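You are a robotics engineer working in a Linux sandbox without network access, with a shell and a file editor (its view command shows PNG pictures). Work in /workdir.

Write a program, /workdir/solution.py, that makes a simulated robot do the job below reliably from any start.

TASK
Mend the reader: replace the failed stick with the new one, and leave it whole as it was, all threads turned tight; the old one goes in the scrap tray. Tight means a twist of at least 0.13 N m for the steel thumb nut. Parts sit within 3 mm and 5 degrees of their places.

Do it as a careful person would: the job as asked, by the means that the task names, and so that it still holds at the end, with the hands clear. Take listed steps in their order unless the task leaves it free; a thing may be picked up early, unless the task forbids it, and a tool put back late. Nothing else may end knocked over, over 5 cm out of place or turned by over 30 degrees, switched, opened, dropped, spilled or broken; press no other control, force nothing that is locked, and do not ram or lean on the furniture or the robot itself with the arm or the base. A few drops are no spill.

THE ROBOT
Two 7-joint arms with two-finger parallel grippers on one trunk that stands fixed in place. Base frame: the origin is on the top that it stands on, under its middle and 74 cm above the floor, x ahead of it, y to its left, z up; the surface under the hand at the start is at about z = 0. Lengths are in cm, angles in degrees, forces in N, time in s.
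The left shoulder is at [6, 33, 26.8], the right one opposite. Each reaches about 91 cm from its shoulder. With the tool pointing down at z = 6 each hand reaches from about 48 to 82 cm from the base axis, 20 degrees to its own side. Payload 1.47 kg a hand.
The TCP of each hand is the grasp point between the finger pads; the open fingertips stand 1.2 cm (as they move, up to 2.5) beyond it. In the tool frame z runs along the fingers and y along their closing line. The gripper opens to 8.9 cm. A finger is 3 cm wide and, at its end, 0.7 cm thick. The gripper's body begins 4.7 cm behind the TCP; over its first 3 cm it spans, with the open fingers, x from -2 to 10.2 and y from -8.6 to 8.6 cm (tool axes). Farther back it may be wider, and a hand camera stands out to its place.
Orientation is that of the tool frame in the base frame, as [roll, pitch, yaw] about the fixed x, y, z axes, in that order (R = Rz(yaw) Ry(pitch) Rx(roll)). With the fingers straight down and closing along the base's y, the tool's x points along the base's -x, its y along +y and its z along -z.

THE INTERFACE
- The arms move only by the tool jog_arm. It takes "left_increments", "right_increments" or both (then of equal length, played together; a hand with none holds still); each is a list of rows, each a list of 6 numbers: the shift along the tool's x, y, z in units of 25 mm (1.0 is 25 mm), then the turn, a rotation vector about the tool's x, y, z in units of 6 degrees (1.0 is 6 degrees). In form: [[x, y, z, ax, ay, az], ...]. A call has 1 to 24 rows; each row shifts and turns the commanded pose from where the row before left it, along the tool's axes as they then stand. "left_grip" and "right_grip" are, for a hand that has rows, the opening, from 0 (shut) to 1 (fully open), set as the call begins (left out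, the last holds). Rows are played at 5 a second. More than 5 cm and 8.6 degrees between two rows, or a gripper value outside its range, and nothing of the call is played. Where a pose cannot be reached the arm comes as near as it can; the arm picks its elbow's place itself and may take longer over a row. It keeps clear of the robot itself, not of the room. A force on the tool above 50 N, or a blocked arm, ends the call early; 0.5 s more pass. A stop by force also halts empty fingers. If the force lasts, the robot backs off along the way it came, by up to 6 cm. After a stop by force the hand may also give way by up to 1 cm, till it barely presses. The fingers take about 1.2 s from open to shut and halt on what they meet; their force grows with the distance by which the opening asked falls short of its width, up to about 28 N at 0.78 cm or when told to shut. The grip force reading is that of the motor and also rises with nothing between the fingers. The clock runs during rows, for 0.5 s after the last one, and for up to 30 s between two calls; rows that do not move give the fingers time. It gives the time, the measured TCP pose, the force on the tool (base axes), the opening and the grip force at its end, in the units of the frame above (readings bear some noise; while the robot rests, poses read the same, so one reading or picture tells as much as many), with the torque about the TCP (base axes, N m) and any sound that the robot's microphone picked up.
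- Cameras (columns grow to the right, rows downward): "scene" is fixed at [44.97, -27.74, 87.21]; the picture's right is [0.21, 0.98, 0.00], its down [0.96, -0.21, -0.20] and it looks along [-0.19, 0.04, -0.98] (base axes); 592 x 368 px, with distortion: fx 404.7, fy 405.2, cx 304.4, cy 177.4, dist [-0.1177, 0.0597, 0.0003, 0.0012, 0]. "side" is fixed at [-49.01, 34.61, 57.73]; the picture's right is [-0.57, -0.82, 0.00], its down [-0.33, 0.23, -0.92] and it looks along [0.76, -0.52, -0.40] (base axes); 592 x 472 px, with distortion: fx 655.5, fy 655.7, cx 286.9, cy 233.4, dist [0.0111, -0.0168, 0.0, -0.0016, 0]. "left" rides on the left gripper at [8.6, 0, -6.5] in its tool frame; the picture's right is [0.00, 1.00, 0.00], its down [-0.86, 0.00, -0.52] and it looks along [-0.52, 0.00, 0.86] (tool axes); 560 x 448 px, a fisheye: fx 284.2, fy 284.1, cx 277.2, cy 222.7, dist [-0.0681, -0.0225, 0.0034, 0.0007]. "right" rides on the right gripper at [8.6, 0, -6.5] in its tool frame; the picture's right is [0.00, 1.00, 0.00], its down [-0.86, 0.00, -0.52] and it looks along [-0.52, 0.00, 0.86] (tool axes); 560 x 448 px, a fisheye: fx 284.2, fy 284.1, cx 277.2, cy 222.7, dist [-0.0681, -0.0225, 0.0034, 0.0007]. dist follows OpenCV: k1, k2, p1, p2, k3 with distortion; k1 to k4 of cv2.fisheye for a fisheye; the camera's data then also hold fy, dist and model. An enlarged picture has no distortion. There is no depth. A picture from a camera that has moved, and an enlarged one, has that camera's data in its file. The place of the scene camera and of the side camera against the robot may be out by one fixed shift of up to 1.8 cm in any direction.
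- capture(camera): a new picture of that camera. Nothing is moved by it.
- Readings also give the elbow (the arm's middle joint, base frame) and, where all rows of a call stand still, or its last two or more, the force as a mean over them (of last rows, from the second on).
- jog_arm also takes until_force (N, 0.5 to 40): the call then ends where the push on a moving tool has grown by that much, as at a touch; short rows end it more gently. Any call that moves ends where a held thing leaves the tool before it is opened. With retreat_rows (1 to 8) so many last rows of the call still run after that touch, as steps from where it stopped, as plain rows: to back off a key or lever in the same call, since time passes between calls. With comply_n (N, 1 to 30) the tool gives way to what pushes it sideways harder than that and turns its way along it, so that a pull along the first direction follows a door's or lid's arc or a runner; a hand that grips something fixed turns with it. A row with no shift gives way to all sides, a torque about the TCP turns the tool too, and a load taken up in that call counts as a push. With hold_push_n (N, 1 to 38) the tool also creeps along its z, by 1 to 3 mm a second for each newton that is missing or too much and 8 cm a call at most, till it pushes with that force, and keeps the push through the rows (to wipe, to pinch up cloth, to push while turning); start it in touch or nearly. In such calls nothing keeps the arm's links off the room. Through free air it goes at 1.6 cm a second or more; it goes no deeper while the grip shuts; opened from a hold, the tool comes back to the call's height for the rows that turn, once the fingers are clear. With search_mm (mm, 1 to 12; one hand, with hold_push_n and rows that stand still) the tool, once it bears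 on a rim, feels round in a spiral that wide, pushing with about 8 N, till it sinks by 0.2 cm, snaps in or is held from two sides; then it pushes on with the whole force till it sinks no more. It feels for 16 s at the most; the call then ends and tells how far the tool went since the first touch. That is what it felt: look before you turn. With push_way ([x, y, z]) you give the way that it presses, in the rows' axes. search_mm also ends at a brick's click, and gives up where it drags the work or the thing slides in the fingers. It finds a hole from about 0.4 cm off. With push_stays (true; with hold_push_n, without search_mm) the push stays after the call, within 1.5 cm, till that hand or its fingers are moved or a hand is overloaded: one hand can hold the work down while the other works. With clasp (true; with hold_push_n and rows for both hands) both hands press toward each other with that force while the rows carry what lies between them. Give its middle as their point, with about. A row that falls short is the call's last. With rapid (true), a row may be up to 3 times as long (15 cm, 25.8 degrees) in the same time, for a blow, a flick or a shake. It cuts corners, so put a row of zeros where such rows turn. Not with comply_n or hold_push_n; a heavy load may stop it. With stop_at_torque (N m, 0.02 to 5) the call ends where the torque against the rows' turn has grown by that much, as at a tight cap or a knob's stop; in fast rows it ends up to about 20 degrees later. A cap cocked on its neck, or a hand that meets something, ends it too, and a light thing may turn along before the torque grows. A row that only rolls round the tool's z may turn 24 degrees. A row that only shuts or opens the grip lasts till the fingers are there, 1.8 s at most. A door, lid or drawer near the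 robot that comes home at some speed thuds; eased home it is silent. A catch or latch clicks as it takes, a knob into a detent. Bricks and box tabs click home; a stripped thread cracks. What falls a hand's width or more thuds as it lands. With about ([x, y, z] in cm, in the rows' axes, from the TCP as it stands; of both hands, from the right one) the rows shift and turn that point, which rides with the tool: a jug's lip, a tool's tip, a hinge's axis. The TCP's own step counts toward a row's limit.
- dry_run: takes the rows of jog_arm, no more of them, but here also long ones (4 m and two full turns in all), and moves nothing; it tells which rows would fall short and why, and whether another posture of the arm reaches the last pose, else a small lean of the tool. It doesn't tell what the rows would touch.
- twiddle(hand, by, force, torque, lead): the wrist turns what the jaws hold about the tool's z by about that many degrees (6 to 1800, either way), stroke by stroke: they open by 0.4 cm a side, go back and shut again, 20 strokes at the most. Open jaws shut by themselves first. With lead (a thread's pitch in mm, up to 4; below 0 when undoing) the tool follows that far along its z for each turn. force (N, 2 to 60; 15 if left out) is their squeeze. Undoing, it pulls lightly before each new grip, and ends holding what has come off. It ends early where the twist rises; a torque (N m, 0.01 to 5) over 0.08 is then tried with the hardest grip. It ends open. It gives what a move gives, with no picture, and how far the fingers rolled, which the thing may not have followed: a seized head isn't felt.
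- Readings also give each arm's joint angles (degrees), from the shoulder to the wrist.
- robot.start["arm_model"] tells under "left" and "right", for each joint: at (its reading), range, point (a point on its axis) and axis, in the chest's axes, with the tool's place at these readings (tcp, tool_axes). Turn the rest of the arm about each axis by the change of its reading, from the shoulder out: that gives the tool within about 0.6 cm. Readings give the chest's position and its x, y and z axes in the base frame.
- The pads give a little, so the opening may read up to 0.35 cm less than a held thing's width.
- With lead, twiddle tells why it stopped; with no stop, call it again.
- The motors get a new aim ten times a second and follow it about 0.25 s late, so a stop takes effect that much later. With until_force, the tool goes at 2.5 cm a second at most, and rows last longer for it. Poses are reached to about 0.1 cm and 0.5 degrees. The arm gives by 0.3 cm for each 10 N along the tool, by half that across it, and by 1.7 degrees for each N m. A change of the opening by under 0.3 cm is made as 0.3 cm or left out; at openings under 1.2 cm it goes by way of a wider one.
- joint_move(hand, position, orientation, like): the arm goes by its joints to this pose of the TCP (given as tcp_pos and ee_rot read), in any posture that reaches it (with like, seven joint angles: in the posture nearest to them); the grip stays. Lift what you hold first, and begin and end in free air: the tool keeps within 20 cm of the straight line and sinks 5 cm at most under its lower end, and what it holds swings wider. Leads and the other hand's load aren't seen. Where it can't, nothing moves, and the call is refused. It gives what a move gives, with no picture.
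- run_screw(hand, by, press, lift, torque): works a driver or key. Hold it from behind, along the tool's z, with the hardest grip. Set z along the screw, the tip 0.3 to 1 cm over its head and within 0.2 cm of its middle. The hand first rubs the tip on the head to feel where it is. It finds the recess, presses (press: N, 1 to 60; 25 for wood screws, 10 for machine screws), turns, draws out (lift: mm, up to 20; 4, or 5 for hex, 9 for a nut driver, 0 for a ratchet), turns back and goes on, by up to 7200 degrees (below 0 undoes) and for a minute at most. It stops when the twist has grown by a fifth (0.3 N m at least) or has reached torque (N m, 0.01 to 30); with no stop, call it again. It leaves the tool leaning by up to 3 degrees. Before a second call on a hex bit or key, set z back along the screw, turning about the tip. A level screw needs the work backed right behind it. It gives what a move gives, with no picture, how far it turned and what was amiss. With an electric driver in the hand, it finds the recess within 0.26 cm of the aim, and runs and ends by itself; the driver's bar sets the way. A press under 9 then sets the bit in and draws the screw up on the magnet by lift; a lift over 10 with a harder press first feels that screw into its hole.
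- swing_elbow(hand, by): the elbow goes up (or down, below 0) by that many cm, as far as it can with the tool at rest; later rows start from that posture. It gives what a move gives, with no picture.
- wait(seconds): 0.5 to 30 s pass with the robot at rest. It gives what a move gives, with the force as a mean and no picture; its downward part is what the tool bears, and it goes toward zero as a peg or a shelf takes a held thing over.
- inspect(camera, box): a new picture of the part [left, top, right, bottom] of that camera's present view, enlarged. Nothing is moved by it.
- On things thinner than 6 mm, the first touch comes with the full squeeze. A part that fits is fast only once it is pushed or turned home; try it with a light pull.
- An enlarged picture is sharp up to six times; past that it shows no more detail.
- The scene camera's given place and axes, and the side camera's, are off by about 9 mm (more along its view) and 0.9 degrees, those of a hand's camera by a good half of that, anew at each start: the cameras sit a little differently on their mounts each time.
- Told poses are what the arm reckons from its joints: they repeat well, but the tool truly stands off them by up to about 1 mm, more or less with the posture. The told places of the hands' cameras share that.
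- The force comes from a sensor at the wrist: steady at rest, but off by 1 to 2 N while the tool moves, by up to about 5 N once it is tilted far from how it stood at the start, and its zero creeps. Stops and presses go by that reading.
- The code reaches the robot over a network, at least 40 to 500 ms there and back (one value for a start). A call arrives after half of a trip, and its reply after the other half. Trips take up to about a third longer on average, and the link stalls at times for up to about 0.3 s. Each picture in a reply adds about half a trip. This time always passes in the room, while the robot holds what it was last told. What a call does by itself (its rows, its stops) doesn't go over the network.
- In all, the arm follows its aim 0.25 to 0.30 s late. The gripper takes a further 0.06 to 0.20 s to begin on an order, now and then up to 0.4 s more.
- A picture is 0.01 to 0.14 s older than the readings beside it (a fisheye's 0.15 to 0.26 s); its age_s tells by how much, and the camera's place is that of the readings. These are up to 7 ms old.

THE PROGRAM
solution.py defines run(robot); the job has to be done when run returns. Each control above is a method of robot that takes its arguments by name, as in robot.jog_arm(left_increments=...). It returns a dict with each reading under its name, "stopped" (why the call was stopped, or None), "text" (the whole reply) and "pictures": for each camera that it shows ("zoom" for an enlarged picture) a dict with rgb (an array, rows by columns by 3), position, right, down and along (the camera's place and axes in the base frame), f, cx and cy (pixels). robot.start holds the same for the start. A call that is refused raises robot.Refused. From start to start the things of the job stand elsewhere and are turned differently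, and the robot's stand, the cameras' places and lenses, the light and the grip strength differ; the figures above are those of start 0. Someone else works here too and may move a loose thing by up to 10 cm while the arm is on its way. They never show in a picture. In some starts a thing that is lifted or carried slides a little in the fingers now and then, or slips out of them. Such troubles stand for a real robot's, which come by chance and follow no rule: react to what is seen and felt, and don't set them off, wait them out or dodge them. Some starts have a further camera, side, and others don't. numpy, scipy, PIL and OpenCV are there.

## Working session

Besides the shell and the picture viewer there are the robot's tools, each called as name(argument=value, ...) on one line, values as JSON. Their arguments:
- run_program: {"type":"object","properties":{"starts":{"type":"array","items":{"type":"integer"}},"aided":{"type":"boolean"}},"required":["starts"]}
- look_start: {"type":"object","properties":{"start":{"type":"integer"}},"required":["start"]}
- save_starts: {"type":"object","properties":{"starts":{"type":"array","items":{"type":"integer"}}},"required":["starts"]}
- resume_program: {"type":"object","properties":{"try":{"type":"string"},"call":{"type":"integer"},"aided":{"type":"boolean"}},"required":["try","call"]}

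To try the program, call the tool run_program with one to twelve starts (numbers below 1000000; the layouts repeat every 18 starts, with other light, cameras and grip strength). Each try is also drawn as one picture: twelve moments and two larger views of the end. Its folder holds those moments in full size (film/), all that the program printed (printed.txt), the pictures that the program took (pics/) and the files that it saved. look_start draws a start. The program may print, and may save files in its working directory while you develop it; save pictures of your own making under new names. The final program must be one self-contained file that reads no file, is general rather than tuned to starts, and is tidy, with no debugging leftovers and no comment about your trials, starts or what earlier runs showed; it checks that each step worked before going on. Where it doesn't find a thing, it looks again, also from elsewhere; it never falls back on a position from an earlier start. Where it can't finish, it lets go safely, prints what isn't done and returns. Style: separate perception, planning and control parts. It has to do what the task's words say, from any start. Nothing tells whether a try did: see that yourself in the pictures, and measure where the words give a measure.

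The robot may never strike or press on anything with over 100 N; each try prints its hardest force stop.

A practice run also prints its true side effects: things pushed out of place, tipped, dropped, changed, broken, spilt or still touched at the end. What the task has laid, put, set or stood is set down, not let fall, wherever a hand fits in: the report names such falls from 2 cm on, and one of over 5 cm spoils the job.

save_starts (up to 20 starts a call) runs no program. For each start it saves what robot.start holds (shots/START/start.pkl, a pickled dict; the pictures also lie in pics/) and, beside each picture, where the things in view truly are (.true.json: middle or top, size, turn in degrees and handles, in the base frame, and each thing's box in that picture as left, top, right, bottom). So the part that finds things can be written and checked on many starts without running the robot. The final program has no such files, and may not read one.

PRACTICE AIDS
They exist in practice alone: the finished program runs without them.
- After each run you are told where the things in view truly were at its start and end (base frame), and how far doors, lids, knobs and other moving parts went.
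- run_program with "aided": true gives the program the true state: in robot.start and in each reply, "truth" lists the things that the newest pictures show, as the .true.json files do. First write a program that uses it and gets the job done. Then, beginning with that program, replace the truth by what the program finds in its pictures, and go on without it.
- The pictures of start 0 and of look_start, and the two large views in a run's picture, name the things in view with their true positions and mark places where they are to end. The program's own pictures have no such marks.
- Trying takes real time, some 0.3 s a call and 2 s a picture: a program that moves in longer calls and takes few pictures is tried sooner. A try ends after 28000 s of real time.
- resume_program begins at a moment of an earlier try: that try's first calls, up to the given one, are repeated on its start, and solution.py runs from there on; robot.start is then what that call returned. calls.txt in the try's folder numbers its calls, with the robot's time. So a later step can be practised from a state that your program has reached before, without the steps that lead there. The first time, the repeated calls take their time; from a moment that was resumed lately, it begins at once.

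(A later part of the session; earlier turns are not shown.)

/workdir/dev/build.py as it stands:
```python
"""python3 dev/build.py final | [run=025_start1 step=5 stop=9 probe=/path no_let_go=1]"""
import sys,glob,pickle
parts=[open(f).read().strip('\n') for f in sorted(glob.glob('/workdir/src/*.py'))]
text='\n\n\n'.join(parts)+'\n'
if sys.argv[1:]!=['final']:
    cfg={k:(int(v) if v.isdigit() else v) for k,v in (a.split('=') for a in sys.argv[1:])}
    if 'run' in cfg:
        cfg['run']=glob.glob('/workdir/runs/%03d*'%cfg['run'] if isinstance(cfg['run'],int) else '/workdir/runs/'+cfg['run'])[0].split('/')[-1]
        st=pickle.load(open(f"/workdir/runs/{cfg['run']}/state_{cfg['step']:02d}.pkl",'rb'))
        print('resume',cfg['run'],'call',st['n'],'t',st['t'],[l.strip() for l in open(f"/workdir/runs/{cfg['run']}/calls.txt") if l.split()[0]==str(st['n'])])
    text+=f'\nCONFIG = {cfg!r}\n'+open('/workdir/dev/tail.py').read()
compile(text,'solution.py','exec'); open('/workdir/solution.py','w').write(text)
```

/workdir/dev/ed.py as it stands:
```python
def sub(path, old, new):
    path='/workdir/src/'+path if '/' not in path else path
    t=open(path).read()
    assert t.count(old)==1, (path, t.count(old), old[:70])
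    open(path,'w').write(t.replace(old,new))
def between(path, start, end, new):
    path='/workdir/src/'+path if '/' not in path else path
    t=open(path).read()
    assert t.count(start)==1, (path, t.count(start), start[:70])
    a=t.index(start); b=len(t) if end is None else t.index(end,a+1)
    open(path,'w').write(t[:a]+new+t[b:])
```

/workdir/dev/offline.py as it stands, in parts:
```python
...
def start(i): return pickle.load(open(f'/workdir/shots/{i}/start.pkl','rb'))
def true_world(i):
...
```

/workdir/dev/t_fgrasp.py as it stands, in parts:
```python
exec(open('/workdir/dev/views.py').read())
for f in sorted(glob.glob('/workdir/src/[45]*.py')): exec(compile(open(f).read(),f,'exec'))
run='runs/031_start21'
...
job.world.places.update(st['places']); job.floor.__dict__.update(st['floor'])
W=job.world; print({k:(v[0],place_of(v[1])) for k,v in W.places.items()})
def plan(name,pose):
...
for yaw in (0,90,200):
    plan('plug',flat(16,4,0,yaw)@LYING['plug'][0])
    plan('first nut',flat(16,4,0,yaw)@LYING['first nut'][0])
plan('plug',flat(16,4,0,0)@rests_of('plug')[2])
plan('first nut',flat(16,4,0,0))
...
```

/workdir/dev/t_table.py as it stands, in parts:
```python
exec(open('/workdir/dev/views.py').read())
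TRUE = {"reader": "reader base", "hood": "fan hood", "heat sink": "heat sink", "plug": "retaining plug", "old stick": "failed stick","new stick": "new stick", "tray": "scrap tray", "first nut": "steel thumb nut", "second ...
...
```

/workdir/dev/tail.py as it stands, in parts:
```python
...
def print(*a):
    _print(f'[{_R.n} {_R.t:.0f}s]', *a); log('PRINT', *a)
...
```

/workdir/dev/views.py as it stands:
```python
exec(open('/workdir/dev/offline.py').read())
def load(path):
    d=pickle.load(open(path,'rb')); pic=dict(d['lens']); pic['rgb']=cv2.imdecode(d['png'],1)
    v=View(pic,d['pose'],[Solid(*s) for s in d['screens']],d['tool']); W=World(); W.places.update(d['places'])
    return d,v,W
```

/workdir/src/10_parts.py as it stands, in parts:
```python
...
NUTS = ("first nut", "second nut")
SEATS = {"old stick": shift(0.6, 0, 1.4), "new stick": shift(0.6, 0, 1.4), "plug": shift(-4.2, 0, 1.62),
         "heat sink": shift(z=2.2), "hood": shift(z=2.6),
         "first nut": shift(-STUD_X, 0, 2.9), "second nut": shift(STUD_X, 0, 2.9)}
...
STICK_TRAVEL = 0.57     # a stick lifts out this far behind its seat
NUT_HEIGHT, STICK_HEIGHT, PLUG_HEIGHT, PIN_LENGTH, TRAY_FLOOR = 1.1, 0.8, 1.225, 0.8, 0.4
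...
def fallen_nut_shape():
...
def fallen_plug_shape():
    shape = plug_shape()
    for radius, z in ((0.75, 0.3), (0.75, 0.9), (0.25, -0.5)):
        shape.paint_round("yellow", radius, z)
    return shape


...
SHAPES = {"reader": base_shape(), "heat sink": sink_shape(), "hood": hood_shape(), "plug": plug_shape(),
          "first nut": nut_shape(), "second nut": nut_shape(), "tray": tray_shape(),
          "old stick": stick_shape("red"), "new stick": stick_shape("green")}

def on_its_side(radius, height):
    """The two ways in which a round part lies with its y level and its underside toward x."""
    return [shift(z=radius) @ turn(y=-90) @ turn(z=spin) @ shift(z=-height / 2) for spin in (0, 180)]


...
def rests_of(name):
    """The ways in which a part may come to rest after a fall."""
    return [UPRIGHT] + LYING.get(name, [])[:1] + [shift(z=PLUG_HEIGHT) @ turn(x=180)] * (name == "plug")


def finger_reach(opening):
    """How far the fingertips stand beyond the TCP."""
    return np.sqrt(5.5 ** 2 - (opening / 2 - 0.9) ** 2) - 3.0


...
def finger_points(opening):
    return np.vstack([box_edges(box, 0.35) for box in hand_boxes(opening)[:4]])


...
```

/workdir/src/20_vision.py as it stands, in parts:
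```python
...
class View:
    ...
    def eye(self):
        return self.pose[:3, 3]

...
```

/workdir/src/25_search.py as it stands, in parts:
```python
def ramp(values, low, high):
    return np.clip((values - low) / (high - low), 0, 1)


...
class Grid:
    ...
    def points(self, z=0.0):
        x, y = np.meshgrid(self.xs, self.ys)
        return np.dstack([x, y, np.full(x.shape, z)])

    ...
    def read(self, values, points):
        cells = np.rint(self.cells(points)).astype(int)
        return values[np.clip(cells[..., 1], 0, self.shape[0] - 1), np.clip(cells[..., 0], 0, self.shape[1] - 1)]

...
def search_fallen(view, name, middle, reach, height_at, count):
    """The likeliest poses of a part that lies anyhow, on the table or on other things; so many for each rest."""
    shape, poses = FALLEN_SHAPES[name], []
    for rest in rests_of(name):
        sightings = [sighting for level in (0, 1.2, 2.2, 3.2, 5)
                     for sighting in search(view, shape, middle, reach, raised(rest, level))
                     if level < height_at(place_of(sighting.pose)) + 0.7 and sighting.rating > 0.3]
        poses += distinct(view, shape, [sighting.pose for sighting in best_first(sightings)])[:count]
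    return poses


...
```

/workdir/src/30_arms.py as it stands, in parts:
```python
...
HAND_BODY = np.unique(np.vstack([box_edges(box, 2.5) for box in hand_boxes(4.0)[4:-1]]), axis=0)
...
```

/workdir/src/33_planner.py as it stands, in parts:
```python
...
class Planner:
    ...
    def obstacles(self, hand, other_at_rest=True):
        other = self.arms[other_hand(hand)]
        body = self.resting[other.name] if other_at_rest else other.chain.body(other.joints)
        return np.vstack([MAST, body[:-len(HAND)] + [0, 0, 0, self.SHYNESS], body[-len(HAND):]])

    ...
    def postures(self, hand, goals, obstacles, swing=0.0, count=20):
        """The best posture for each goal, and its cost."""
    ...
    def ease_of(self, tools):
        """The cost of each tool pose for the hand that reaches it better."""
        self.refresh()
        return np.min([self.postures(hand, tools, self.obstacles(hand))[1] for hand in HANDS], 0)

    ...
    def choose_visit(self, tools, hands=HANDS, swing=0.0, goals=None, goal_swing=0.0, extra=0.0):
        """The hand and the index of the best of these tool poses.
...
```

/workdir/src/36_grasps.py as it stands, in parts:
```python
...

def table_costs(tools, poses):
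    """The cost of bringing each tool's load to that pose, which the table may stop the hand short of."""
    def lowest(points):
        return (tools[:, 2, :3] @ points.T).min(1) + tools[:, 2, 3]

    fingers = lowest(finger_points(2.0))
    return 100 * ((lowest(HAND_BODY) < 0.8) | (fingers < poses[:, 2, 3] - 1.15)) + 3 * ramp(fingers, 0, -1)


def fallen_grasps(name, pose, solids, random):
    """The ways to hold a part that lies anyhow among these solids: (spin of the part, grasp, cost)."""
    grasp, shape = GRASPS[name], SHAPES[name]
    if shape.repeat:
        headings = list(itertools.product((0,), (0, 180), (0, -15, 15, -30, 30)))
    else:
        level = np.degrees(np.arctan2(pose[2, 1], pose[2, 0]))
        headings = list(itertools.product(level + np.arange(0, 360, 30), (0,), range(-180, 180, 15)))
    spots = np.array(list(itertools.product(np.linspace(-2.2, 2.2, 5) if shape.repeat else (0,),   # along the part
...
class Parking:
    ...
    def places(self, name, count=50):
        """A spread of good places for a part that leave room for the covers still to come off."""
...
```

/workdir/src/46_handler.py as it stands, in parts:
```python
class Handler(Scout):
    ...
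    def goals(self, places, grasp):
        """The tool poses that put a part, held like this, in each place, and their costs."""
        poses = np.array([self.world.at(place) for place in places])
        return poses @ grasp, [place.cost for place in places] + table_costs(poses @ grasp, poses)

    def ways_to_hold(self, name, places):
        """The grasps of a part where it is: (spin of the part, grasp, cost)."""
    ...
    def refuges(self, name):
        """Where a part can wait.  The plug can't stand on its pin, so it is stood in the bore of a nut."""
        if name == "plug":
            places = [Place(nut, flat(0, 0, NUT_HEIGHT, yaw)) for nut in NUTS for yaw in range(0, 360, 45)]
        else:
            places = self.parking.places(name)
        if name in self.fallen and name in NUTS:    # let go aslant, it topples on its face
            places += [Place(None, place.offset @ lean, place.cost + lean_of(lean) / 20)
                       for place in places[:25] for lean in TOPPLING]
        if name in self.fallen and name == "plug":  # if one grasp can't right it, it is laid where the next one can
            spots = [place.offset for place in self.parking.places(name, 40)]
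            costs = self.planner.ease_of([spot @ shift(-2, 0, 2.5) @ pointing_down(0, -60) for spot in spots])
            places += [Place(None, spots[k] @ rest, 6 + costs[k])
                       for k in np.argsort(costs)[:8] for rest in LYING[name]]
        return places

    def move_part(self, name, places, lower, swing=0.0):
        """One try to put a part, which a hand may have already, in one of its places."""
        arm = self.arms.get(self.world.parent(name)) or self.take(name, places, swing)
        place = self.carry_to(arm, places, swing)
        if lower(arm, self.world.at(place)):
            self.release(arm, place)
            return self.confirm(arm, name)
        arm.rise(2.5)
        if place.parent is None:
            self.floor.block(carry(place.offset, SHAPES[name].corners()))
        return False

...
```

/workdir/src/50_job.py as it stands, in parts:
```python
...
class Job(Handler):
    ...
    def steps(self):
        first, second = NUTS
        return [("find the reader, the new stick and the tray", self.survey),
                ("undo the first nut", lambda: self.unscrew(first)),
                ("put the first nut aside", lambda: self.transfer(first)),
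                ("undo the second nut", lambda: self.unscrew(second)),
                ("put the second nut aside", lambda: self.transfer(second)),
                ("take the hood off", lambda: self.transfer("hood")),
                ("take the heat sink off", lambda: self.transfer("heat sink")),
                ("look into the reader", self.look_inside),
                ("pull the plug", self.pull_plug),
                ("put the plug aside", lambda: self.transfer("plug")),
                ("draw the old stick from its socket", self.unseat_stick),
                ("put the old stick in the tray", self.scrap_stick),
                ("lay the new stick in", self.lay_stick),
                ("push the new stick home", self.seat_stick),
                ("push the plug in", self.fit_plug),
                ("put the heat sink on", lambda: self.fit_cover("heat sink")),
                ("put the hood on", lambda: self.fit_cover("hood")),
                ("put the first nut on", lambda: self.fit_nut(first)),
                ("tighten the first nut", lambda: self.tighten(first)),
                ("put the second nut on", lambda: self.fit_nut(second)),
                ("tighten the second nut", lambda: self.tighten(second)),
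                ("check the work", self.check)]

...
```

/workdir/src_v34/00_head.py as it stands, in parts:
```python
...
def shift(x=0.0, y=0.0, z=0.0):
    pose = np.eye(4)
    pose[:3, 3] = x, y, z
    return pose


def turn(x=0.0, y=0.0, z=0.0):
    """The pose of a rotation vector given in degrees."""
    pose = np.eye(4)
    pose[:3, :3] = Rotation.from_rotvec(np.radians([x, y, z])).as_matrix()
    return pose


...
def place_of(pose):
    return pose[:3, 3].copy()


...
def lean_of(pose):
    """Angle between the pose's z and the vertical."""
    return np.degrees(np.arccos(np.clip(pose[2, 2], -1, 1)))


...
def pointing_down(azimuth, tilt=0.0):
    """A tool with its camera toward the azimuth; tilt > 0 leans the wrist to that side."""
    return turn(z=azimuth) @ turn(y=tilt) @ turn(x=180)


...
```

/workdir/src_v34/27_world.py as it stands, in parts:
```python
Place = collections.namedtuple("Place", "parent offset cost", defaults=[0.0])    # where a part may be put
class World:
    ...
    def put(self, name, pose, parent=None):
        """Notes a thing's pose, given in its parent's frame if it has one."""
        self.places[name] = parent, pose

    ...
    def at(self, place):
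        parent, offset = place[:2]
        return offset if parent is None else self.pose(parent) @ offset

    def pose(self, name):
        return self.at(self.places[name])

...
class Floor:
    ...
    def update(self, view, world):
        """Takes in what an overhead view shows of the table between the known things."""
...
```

```bash
cd /workdir && cat > /tmp/e4.py <<'EOF'
exec(open('/workdir/dev/ed.py').read())
between('10_parts.py','def on_its_side(','def finger_reach(','''def aslant(radius, height, lean):
    """A round part that leans by this angle about its y, with a rim on the table."""
    sine, cosine = np.abs([np.sin(np.radians(lean)), np.cos(np.radians(lean))])
    return shift(z=radius * sine + height / 2 * cosine) @ turn(y=lean) @ shift(z=-height / 2)


UPRIGHT = np.eye(4)
FALLEN_SHAPES = {**SHAPES, "plug": fallen_plug_shape(), **dict.fromkeys(NUTS, fallen_nut_shape())}
RESTS = {**dict.fromkeys(SHAPES, [UPRIGHT]),        # the ways in which a part may lie after a fall
         **dict.fromkeys(NUTS, [UPRIGHT, aslant(1.06, NUT_HEIGHT, -90)]),
         "plug": [UPRIGHT, aslant(0.75, PLUG_HEIGHT, -90), aslant(0.75, PLUG_HEIGHT, 180)]}


''')
sub('25_search.py','for rest in rests_of(name):','for rest in RESTS[name]:')
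between('36_grasps.py','def table_costs(','def fallen_grasps(','''def table_costs(tools, drops):
    """The cost of each tool pose for meeting the table, which may stop the fingers short by so much."""
    def lowest(points):
        return (tools[:, 2, :3] @ points.T).min(1) + tools[:, 2, 3]

    fingers = lowest(finger_points(2.0))
    return 100 * ((lowest(HAND_BODY) < 0.8) | (fingers < -np.array(drops))) + 3 * ramp(fingers, 0, -1)


''')
sub('46_handler.py','''        poses = np.array([self.world.at(place) for place in places])
        return poses @ grasp, [place.cost for place in places] + table_costs(poses @ grasp, poses)
''','''        tools = np.array([self.world.at(place) for place in places]) @ grasp
        drops = [0.05 if place.parent else 1.15 for place in places]
        return tools, [place.cost for place in places] + table_costs(tools, drops)
''')
between('46_handler.py','        if name in self.fallen and name in NUTS:','    def move_part(','''        if name in self.fallen and name in NUTS:    # let go aslant, it topples on its face
            places += [Place(None, place.offset @ aslant(1.06, NUT_HEIGHT, lean), place.cost + abs(lean) / 20)
                       for place in places[:25] for lean in (-40, -20, 20, 40)]
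        if name in self.fallen and name == "plug":  # if one grasp can't right it, it is laid where the next one can
            spots = [place.offset for place in self.parking.places(name, 40)]
            costs = self.planner.ease_of([spot @ shift(-2, 0, 2.5) @ pointing_down(0, -60) for spot in spots])
            rests = [aslant(0.75, PLUG_HEIGHT, lean) @ turn(z=spin) for lean in (-90, -112) for spin in (0, 180)]
            places += [Place(None, spots[k] @ rest, 5 + costs[k]) for k in np.argsort(costs)[:8] for rest in rests]
        return places

''')
t=open('/workdir/dev/t_fgrasp.py').read().replace("LYING['plug'][0]","RESTS['plug'][1]").replace("LYING['first nut'][0]","RESTS['first nut'][1]").replace("rests_of('plug')","RESTS['plug']").replace("; print({k:(v[0],place_of(v[1])) for k,v in W.places.items()})","")
open('/workdir/dev/t_fgrasp.py','w').write(t)
EOF
python3 /tmp/e4.py; python3 dev/undefined.py; python3 dev/t_fgrasp.py 2>&1 | sed -E 's/in part \[[^]]*\]//' | cut -c1-260 | tail -12
```

```text
undefined {}
attrs set()
unused []
long lines []
old stick 10 right cost 2.4 tool z [ 0. -0. -1.] x [0.43 0.9  0.  ] at [24.38  0.95  4.69]  | place None [16.04 10.62  0.  ] lean 0 tool z [ 0. -0. -1.] cost 0.7 0.1 0.6 1.7s
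plug 14 left cost 6.1 tool z [ 0. -0. -1.] x [1. 0. 0.] at [16.   4.   2.9]  | place None [ 18.56 -10.08   1.15] lean 112 tool z [-0.32  0.2  -0.93] cost 5.8 0.2 0.5 1.5s
first nut 14 left cost 3.9 tool z [ 0.26 -0.   -0.97] x [0.97 0.   0.26] at [15.44  4.    3.13]  | place None [ 28.03 -13.73   0.68] lean 40 tool z [ 0.02  0.57 -0.82] cost 3.3 0.0 0.6 2.4s
plug 14 left cost 3.4 tool z [ 0.    0.87 -0.5 ] x [0.   0.5  0.87] at [16.    2.7   2.78]  | place first nut [ 25.26 -10.26   1.1 ] lean 0 tool z [ 0.03  0.5  -0.87] cost 0.0 0.2 0.5 1.5s
first nut 14 left cost 4.2 tool z [ 0.    0.71 -0.71] x [0.   0.71 0.71] at [16.    3.4   3.22]  | place None [16.03 10.27  0.68] lean 40 tool z [ 0.    0.09 -1.  ] cost 2.7 0.0 0.5 4.9s
plug 13 left cost 6.6 tool z [ 0. -0. -1.] x [0.94 0.34 0.  ] at [16.   4.   2.9]  | place None [ 18.56 -10.08   1.15] lean 112 tool z [-0.32  0.2  -0.93] cost 5.8 0.2 0.5 1.6s
first nut 13 right cost 3.8 tool z [-0.24 -0.09 -0.97] x [ 0.91  0.33 -0.26] at [16.52  4.19  3.13]  | place None [15.74 10.81  0.68] lean 40 tool z [ 0.49 -0.3  -0.82] cost 3.2 0.0 0.5 4.0s
plug 79 left cost 11.5 tool z [-0.71  0.   -0.71] x [-0.71 -0.    0.71] at [16.85  4.    3.02]  | place None [ 29.06 -16.08   1.15] lean 112 tool z [ 0.33 -0.2  -0.92] cost 8.2 0.2 1.0 1.8s
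first nut 79 left cost 1.9 tool z [ 0.  0. -1.] x [-0.87  0.5   0.  ] at [16.   4.   2.7]  | place None [16.04 10.62  0.  ] lean 0 tool z [-0.  0. -1.] cost 0.7 0.0 1.1 4.3s
hood 10 right cost 2.6 tool z [-0.04 -0.25 -0.97] x [ 0.17  0.95 -0.26] at [14.09  2.49  3.08]  | place None [ 41.54 -16.38   0.  ] lean 0 tool z [ 0.01  0.26 -0.97] cost 1.4 0.0 0.5 1.8s
heat sink 10 left cost 0.9 tool z [-0.  0. -1.] x [-0.17 -0.98  0.  ] at [14.    2.    2.64]  | place None [40.04  4.62  0.  ] lean 0 tool z [ 0. -0. -1.] cost 0.7 0.0 0.5 1.6s
```

```bash
cd /workdir && python3 - <<'EOF' 2>&1 | cut -c1-250
exec(open('/workdir/dev/ed.py').read())
sub('46_handler.py','''            rests = [aslant(0.75, PLUG_HEIGHT, lean) @ turn(z=spin) for lean in (-90, -112) for spin in (0, 180)]
            places += [Place(None, spots[k] @ rest, 5 + costs[k]) for k in np.argsort(costs)[:8] for rest in rests]
''','''            places += [Place(None, spots[k] @ aslant(0.75, PLUG_HEIGHT, -lean) @ turn(z=spin), costs[k] + lean / 18)
                       for k in np.argsort(costs)[:8] for lean in (90, 112) for spin in (0, 180)]
''')
exec(open('/workdir/dev/views.py').read())
for f in sorted(glob.glob('/workdir/src/[45]*.py')): exec(compile(open(f).read(),f,'exec'))
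for i in range(18):
    class R: start=start(i)
    job=Job(R); W=job.world; W.places.update(true_world(i).places)
    for n in list(SEATS):
        if n!='new stick': del W.places[n]
    job.floor.known[:]=True; job.floor.heights[:]=0
    name='new stick'; out=[]
    for places in ([Place("reader", SEATS["new stick"] @ shift(-STICK_TRAVEL - 0.04))], job.refuges(name)):
        options=job.ways_to_hold(name,places); tools=[W.pose(name)@s@g for s,g,_ in options]
        try:
            hand,index=job.planner.choose_visit(tools,goals=lambda k:job.goals(places,options[k][1]),extra=np.array([c for *_,c in options]))
            out.append(f'{hand} lean {180-lean_of(tools[index]):.0f} extra {options[index][2]:.1f} cost {job.planner.postures(hand,[tools[index]],job.planner.obstacles(hand))[1][0]:.1f}')
        except Unreachable: out.append('UNREACHABLE')
    print(i,place_of(W.pose(name))[:2],out)
EOF
```

```text
Traceback (most recent call last):
  File "<stdin>", line 16, in <module>
  File "/workdir/src/46_handler.py", line 188, in refuges
    places = self.parking.places(name)
  File "/workdir/src/36_grasps.py", line 154, in places
    if later != name and self.world.parent(later) == "reader":
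                         ~~~~~~~~~~~~~~~~~^^^^^^^
  File "/workdir/src/27_world.py", line 32, in parent
    return self.places[name][0]
           ~~~~~~~~~~~^^^^^^
KeyError: 'heat sink'
```

```bash
cd /workdir && cat > dev/t_reach.py <<'EOF'
exec(open('/workdir/dev/views.py').read())
for f in sorted(glob.glob('/workdir/src/[45]*.py')): exec(compile(open(f).read(),f,'exec'))
for i in range(18):
    class R: start=start(i)
    job=Job(R); W=job.world; W.places.update(true_world(i).places)
    for n in list(SEATS):
        if n!='new stick': W.put(n,shift(200,0,0))
    job.floor.known[:]=True; job.floor.heights[:]=0
    name='new stick'; out=[]
    for places in ([Place("reader", SEATS["new stick"] @ shift(-STICK_TRAVEL - 0.04))], job.refuges(name)):
        options=job.ways_to_hold(name,places); tools=[W.pose(name)@s@g for s,g,_ in options]
        try:
            hand,index=job.planner.choose_visit(tools,goals=lambda k:job.goals(places,options[k][1]),extra=np.array([c for *_,c in options]))
            out.append(f'{hand} lean {180-lean_of(tools[index]):.0f} extra {options[index][2]:.1f} cost {job.planner.postures(hand,[tools[index]],job.planner.obstacles(hand))[1][0]:.1f}')
        except Unreachable: out.append('UNREACHABLE')
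    print(i,place_of(W.pose(name))[:2],out)
EOF
python3 dev/t_reach.py 2>&1 | cut -c1-200
```

```text
0 [ 17.21 -32.48] ['UNREACHABLE', 'right lean 45 extra 8.6 cost 3.6']
1 [ 20.86 -22.88] ['left lean 0 extra 0.0 cost 0.2', 'left lean 0 extra 0.0 cost 0.2']
2 [ 13.82 -14.55] ['left lean 0 extra 0.0 cost 0.0', 'left lean 0 extra 0.0 cost 0.0']
3 [ 22.55 -21.83] ['left lean 0 extra 0.0 cost 0.0', 'left lean 0 extra 0.0 cost 0.0']
4 [ 12.44 -12.17] ['left lean 0 extra 0.0 cost 0.0', 'left lean 0 extra 0.0 cost 0.0']
5 [ 21.79 -29.76] ['left lean 0 extra 0.0 cost 0.8', 'left lean 0 extra 0.0 cost 0.8']
6 [ 12.84 -19.58] ['left lean 0 extra 0.0 cost 1.7', 'left lean 14 extra 1.0 cost 0.1']
7 [ 34.63 -24.95] ['right lean 0 extra 0.0 cost 0.1', 'right lean 0 extra 0.0 cost 0.1']
8 [ 21.97 -29.47] ['left lean 0 extra 0.0 cost 2.5', 'left lean 0 extra 0.0 cost 2.5']
9 [ 10.46 -23.18] ['left lean 14 extra 1.0 cost 4.4', 'left lean 14 extra 1.0 cost 4.4']
10 [ 27.91 -12.88] ['right lean 0 extra 0.0 cost 0.1', 'right lean 0 extra 0.0 cost 0.1']
11 [ 11.21 -13.47] ['left lean 0 extra 0.0 cost 0.0', 'left lean 0 extra 0.0 cost 0.0']
12 [ 19.02 -10.25] ['left lean 0 extra 0.0 cost 0.0', 'left lean 0 extra 0.0 cost 0.0']
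13 [ 15.24 -23.84] ['left lean 14 extra 1.0 cost 12.5', 'right lean 38 extra 6.5 cost 1.6']
14 [ 20.85 -17.23] ['left lean 0 extra 0.0 cost 0.0', 'left lean 0 extra 0.0 cost 0.0']
15 [ 33.84 -61.38] ['right lean 14 extra 1.0 cost 0.5', 'right lean 0 extra 0.0 cost 0.0']
16 [ 16.57 -21.52] ['left lean 0 extra 0.0 cost 3.4', 'left lean 0 extra 0.0 cost 3.4']
17 [ 23.08 -25.62] ['left lean 0 extra 0.0 cost 0.1', 'left lean 0 extra 0.0 cost 0.1']
```

```bash
cd /workdir && python3 dev/undefined.py && python3 dev/build.py "drop=37:first nut:1:0.5,38:hood:1:0.6,39:plug:2:0.6,40:new stick:1:0.6,41:heat sink:2:0.5,60:second nut:2:0.6,64:plug:1:0.6" && tail -n 180 solution.py | grep -n "^CONFIG" | cut -c1-200
```

```text
undefined {}
attrs set()
unused []
long lines []
7:CONFIG = {'drop': '37:first nut:1:0.5,38:hood:1:0.6,39:plug:2:0.6,40:new stick:1:0.6,41:heat sink:2:0.5,60:second nut:2:0.6,64:plug:1:0.6'}
```

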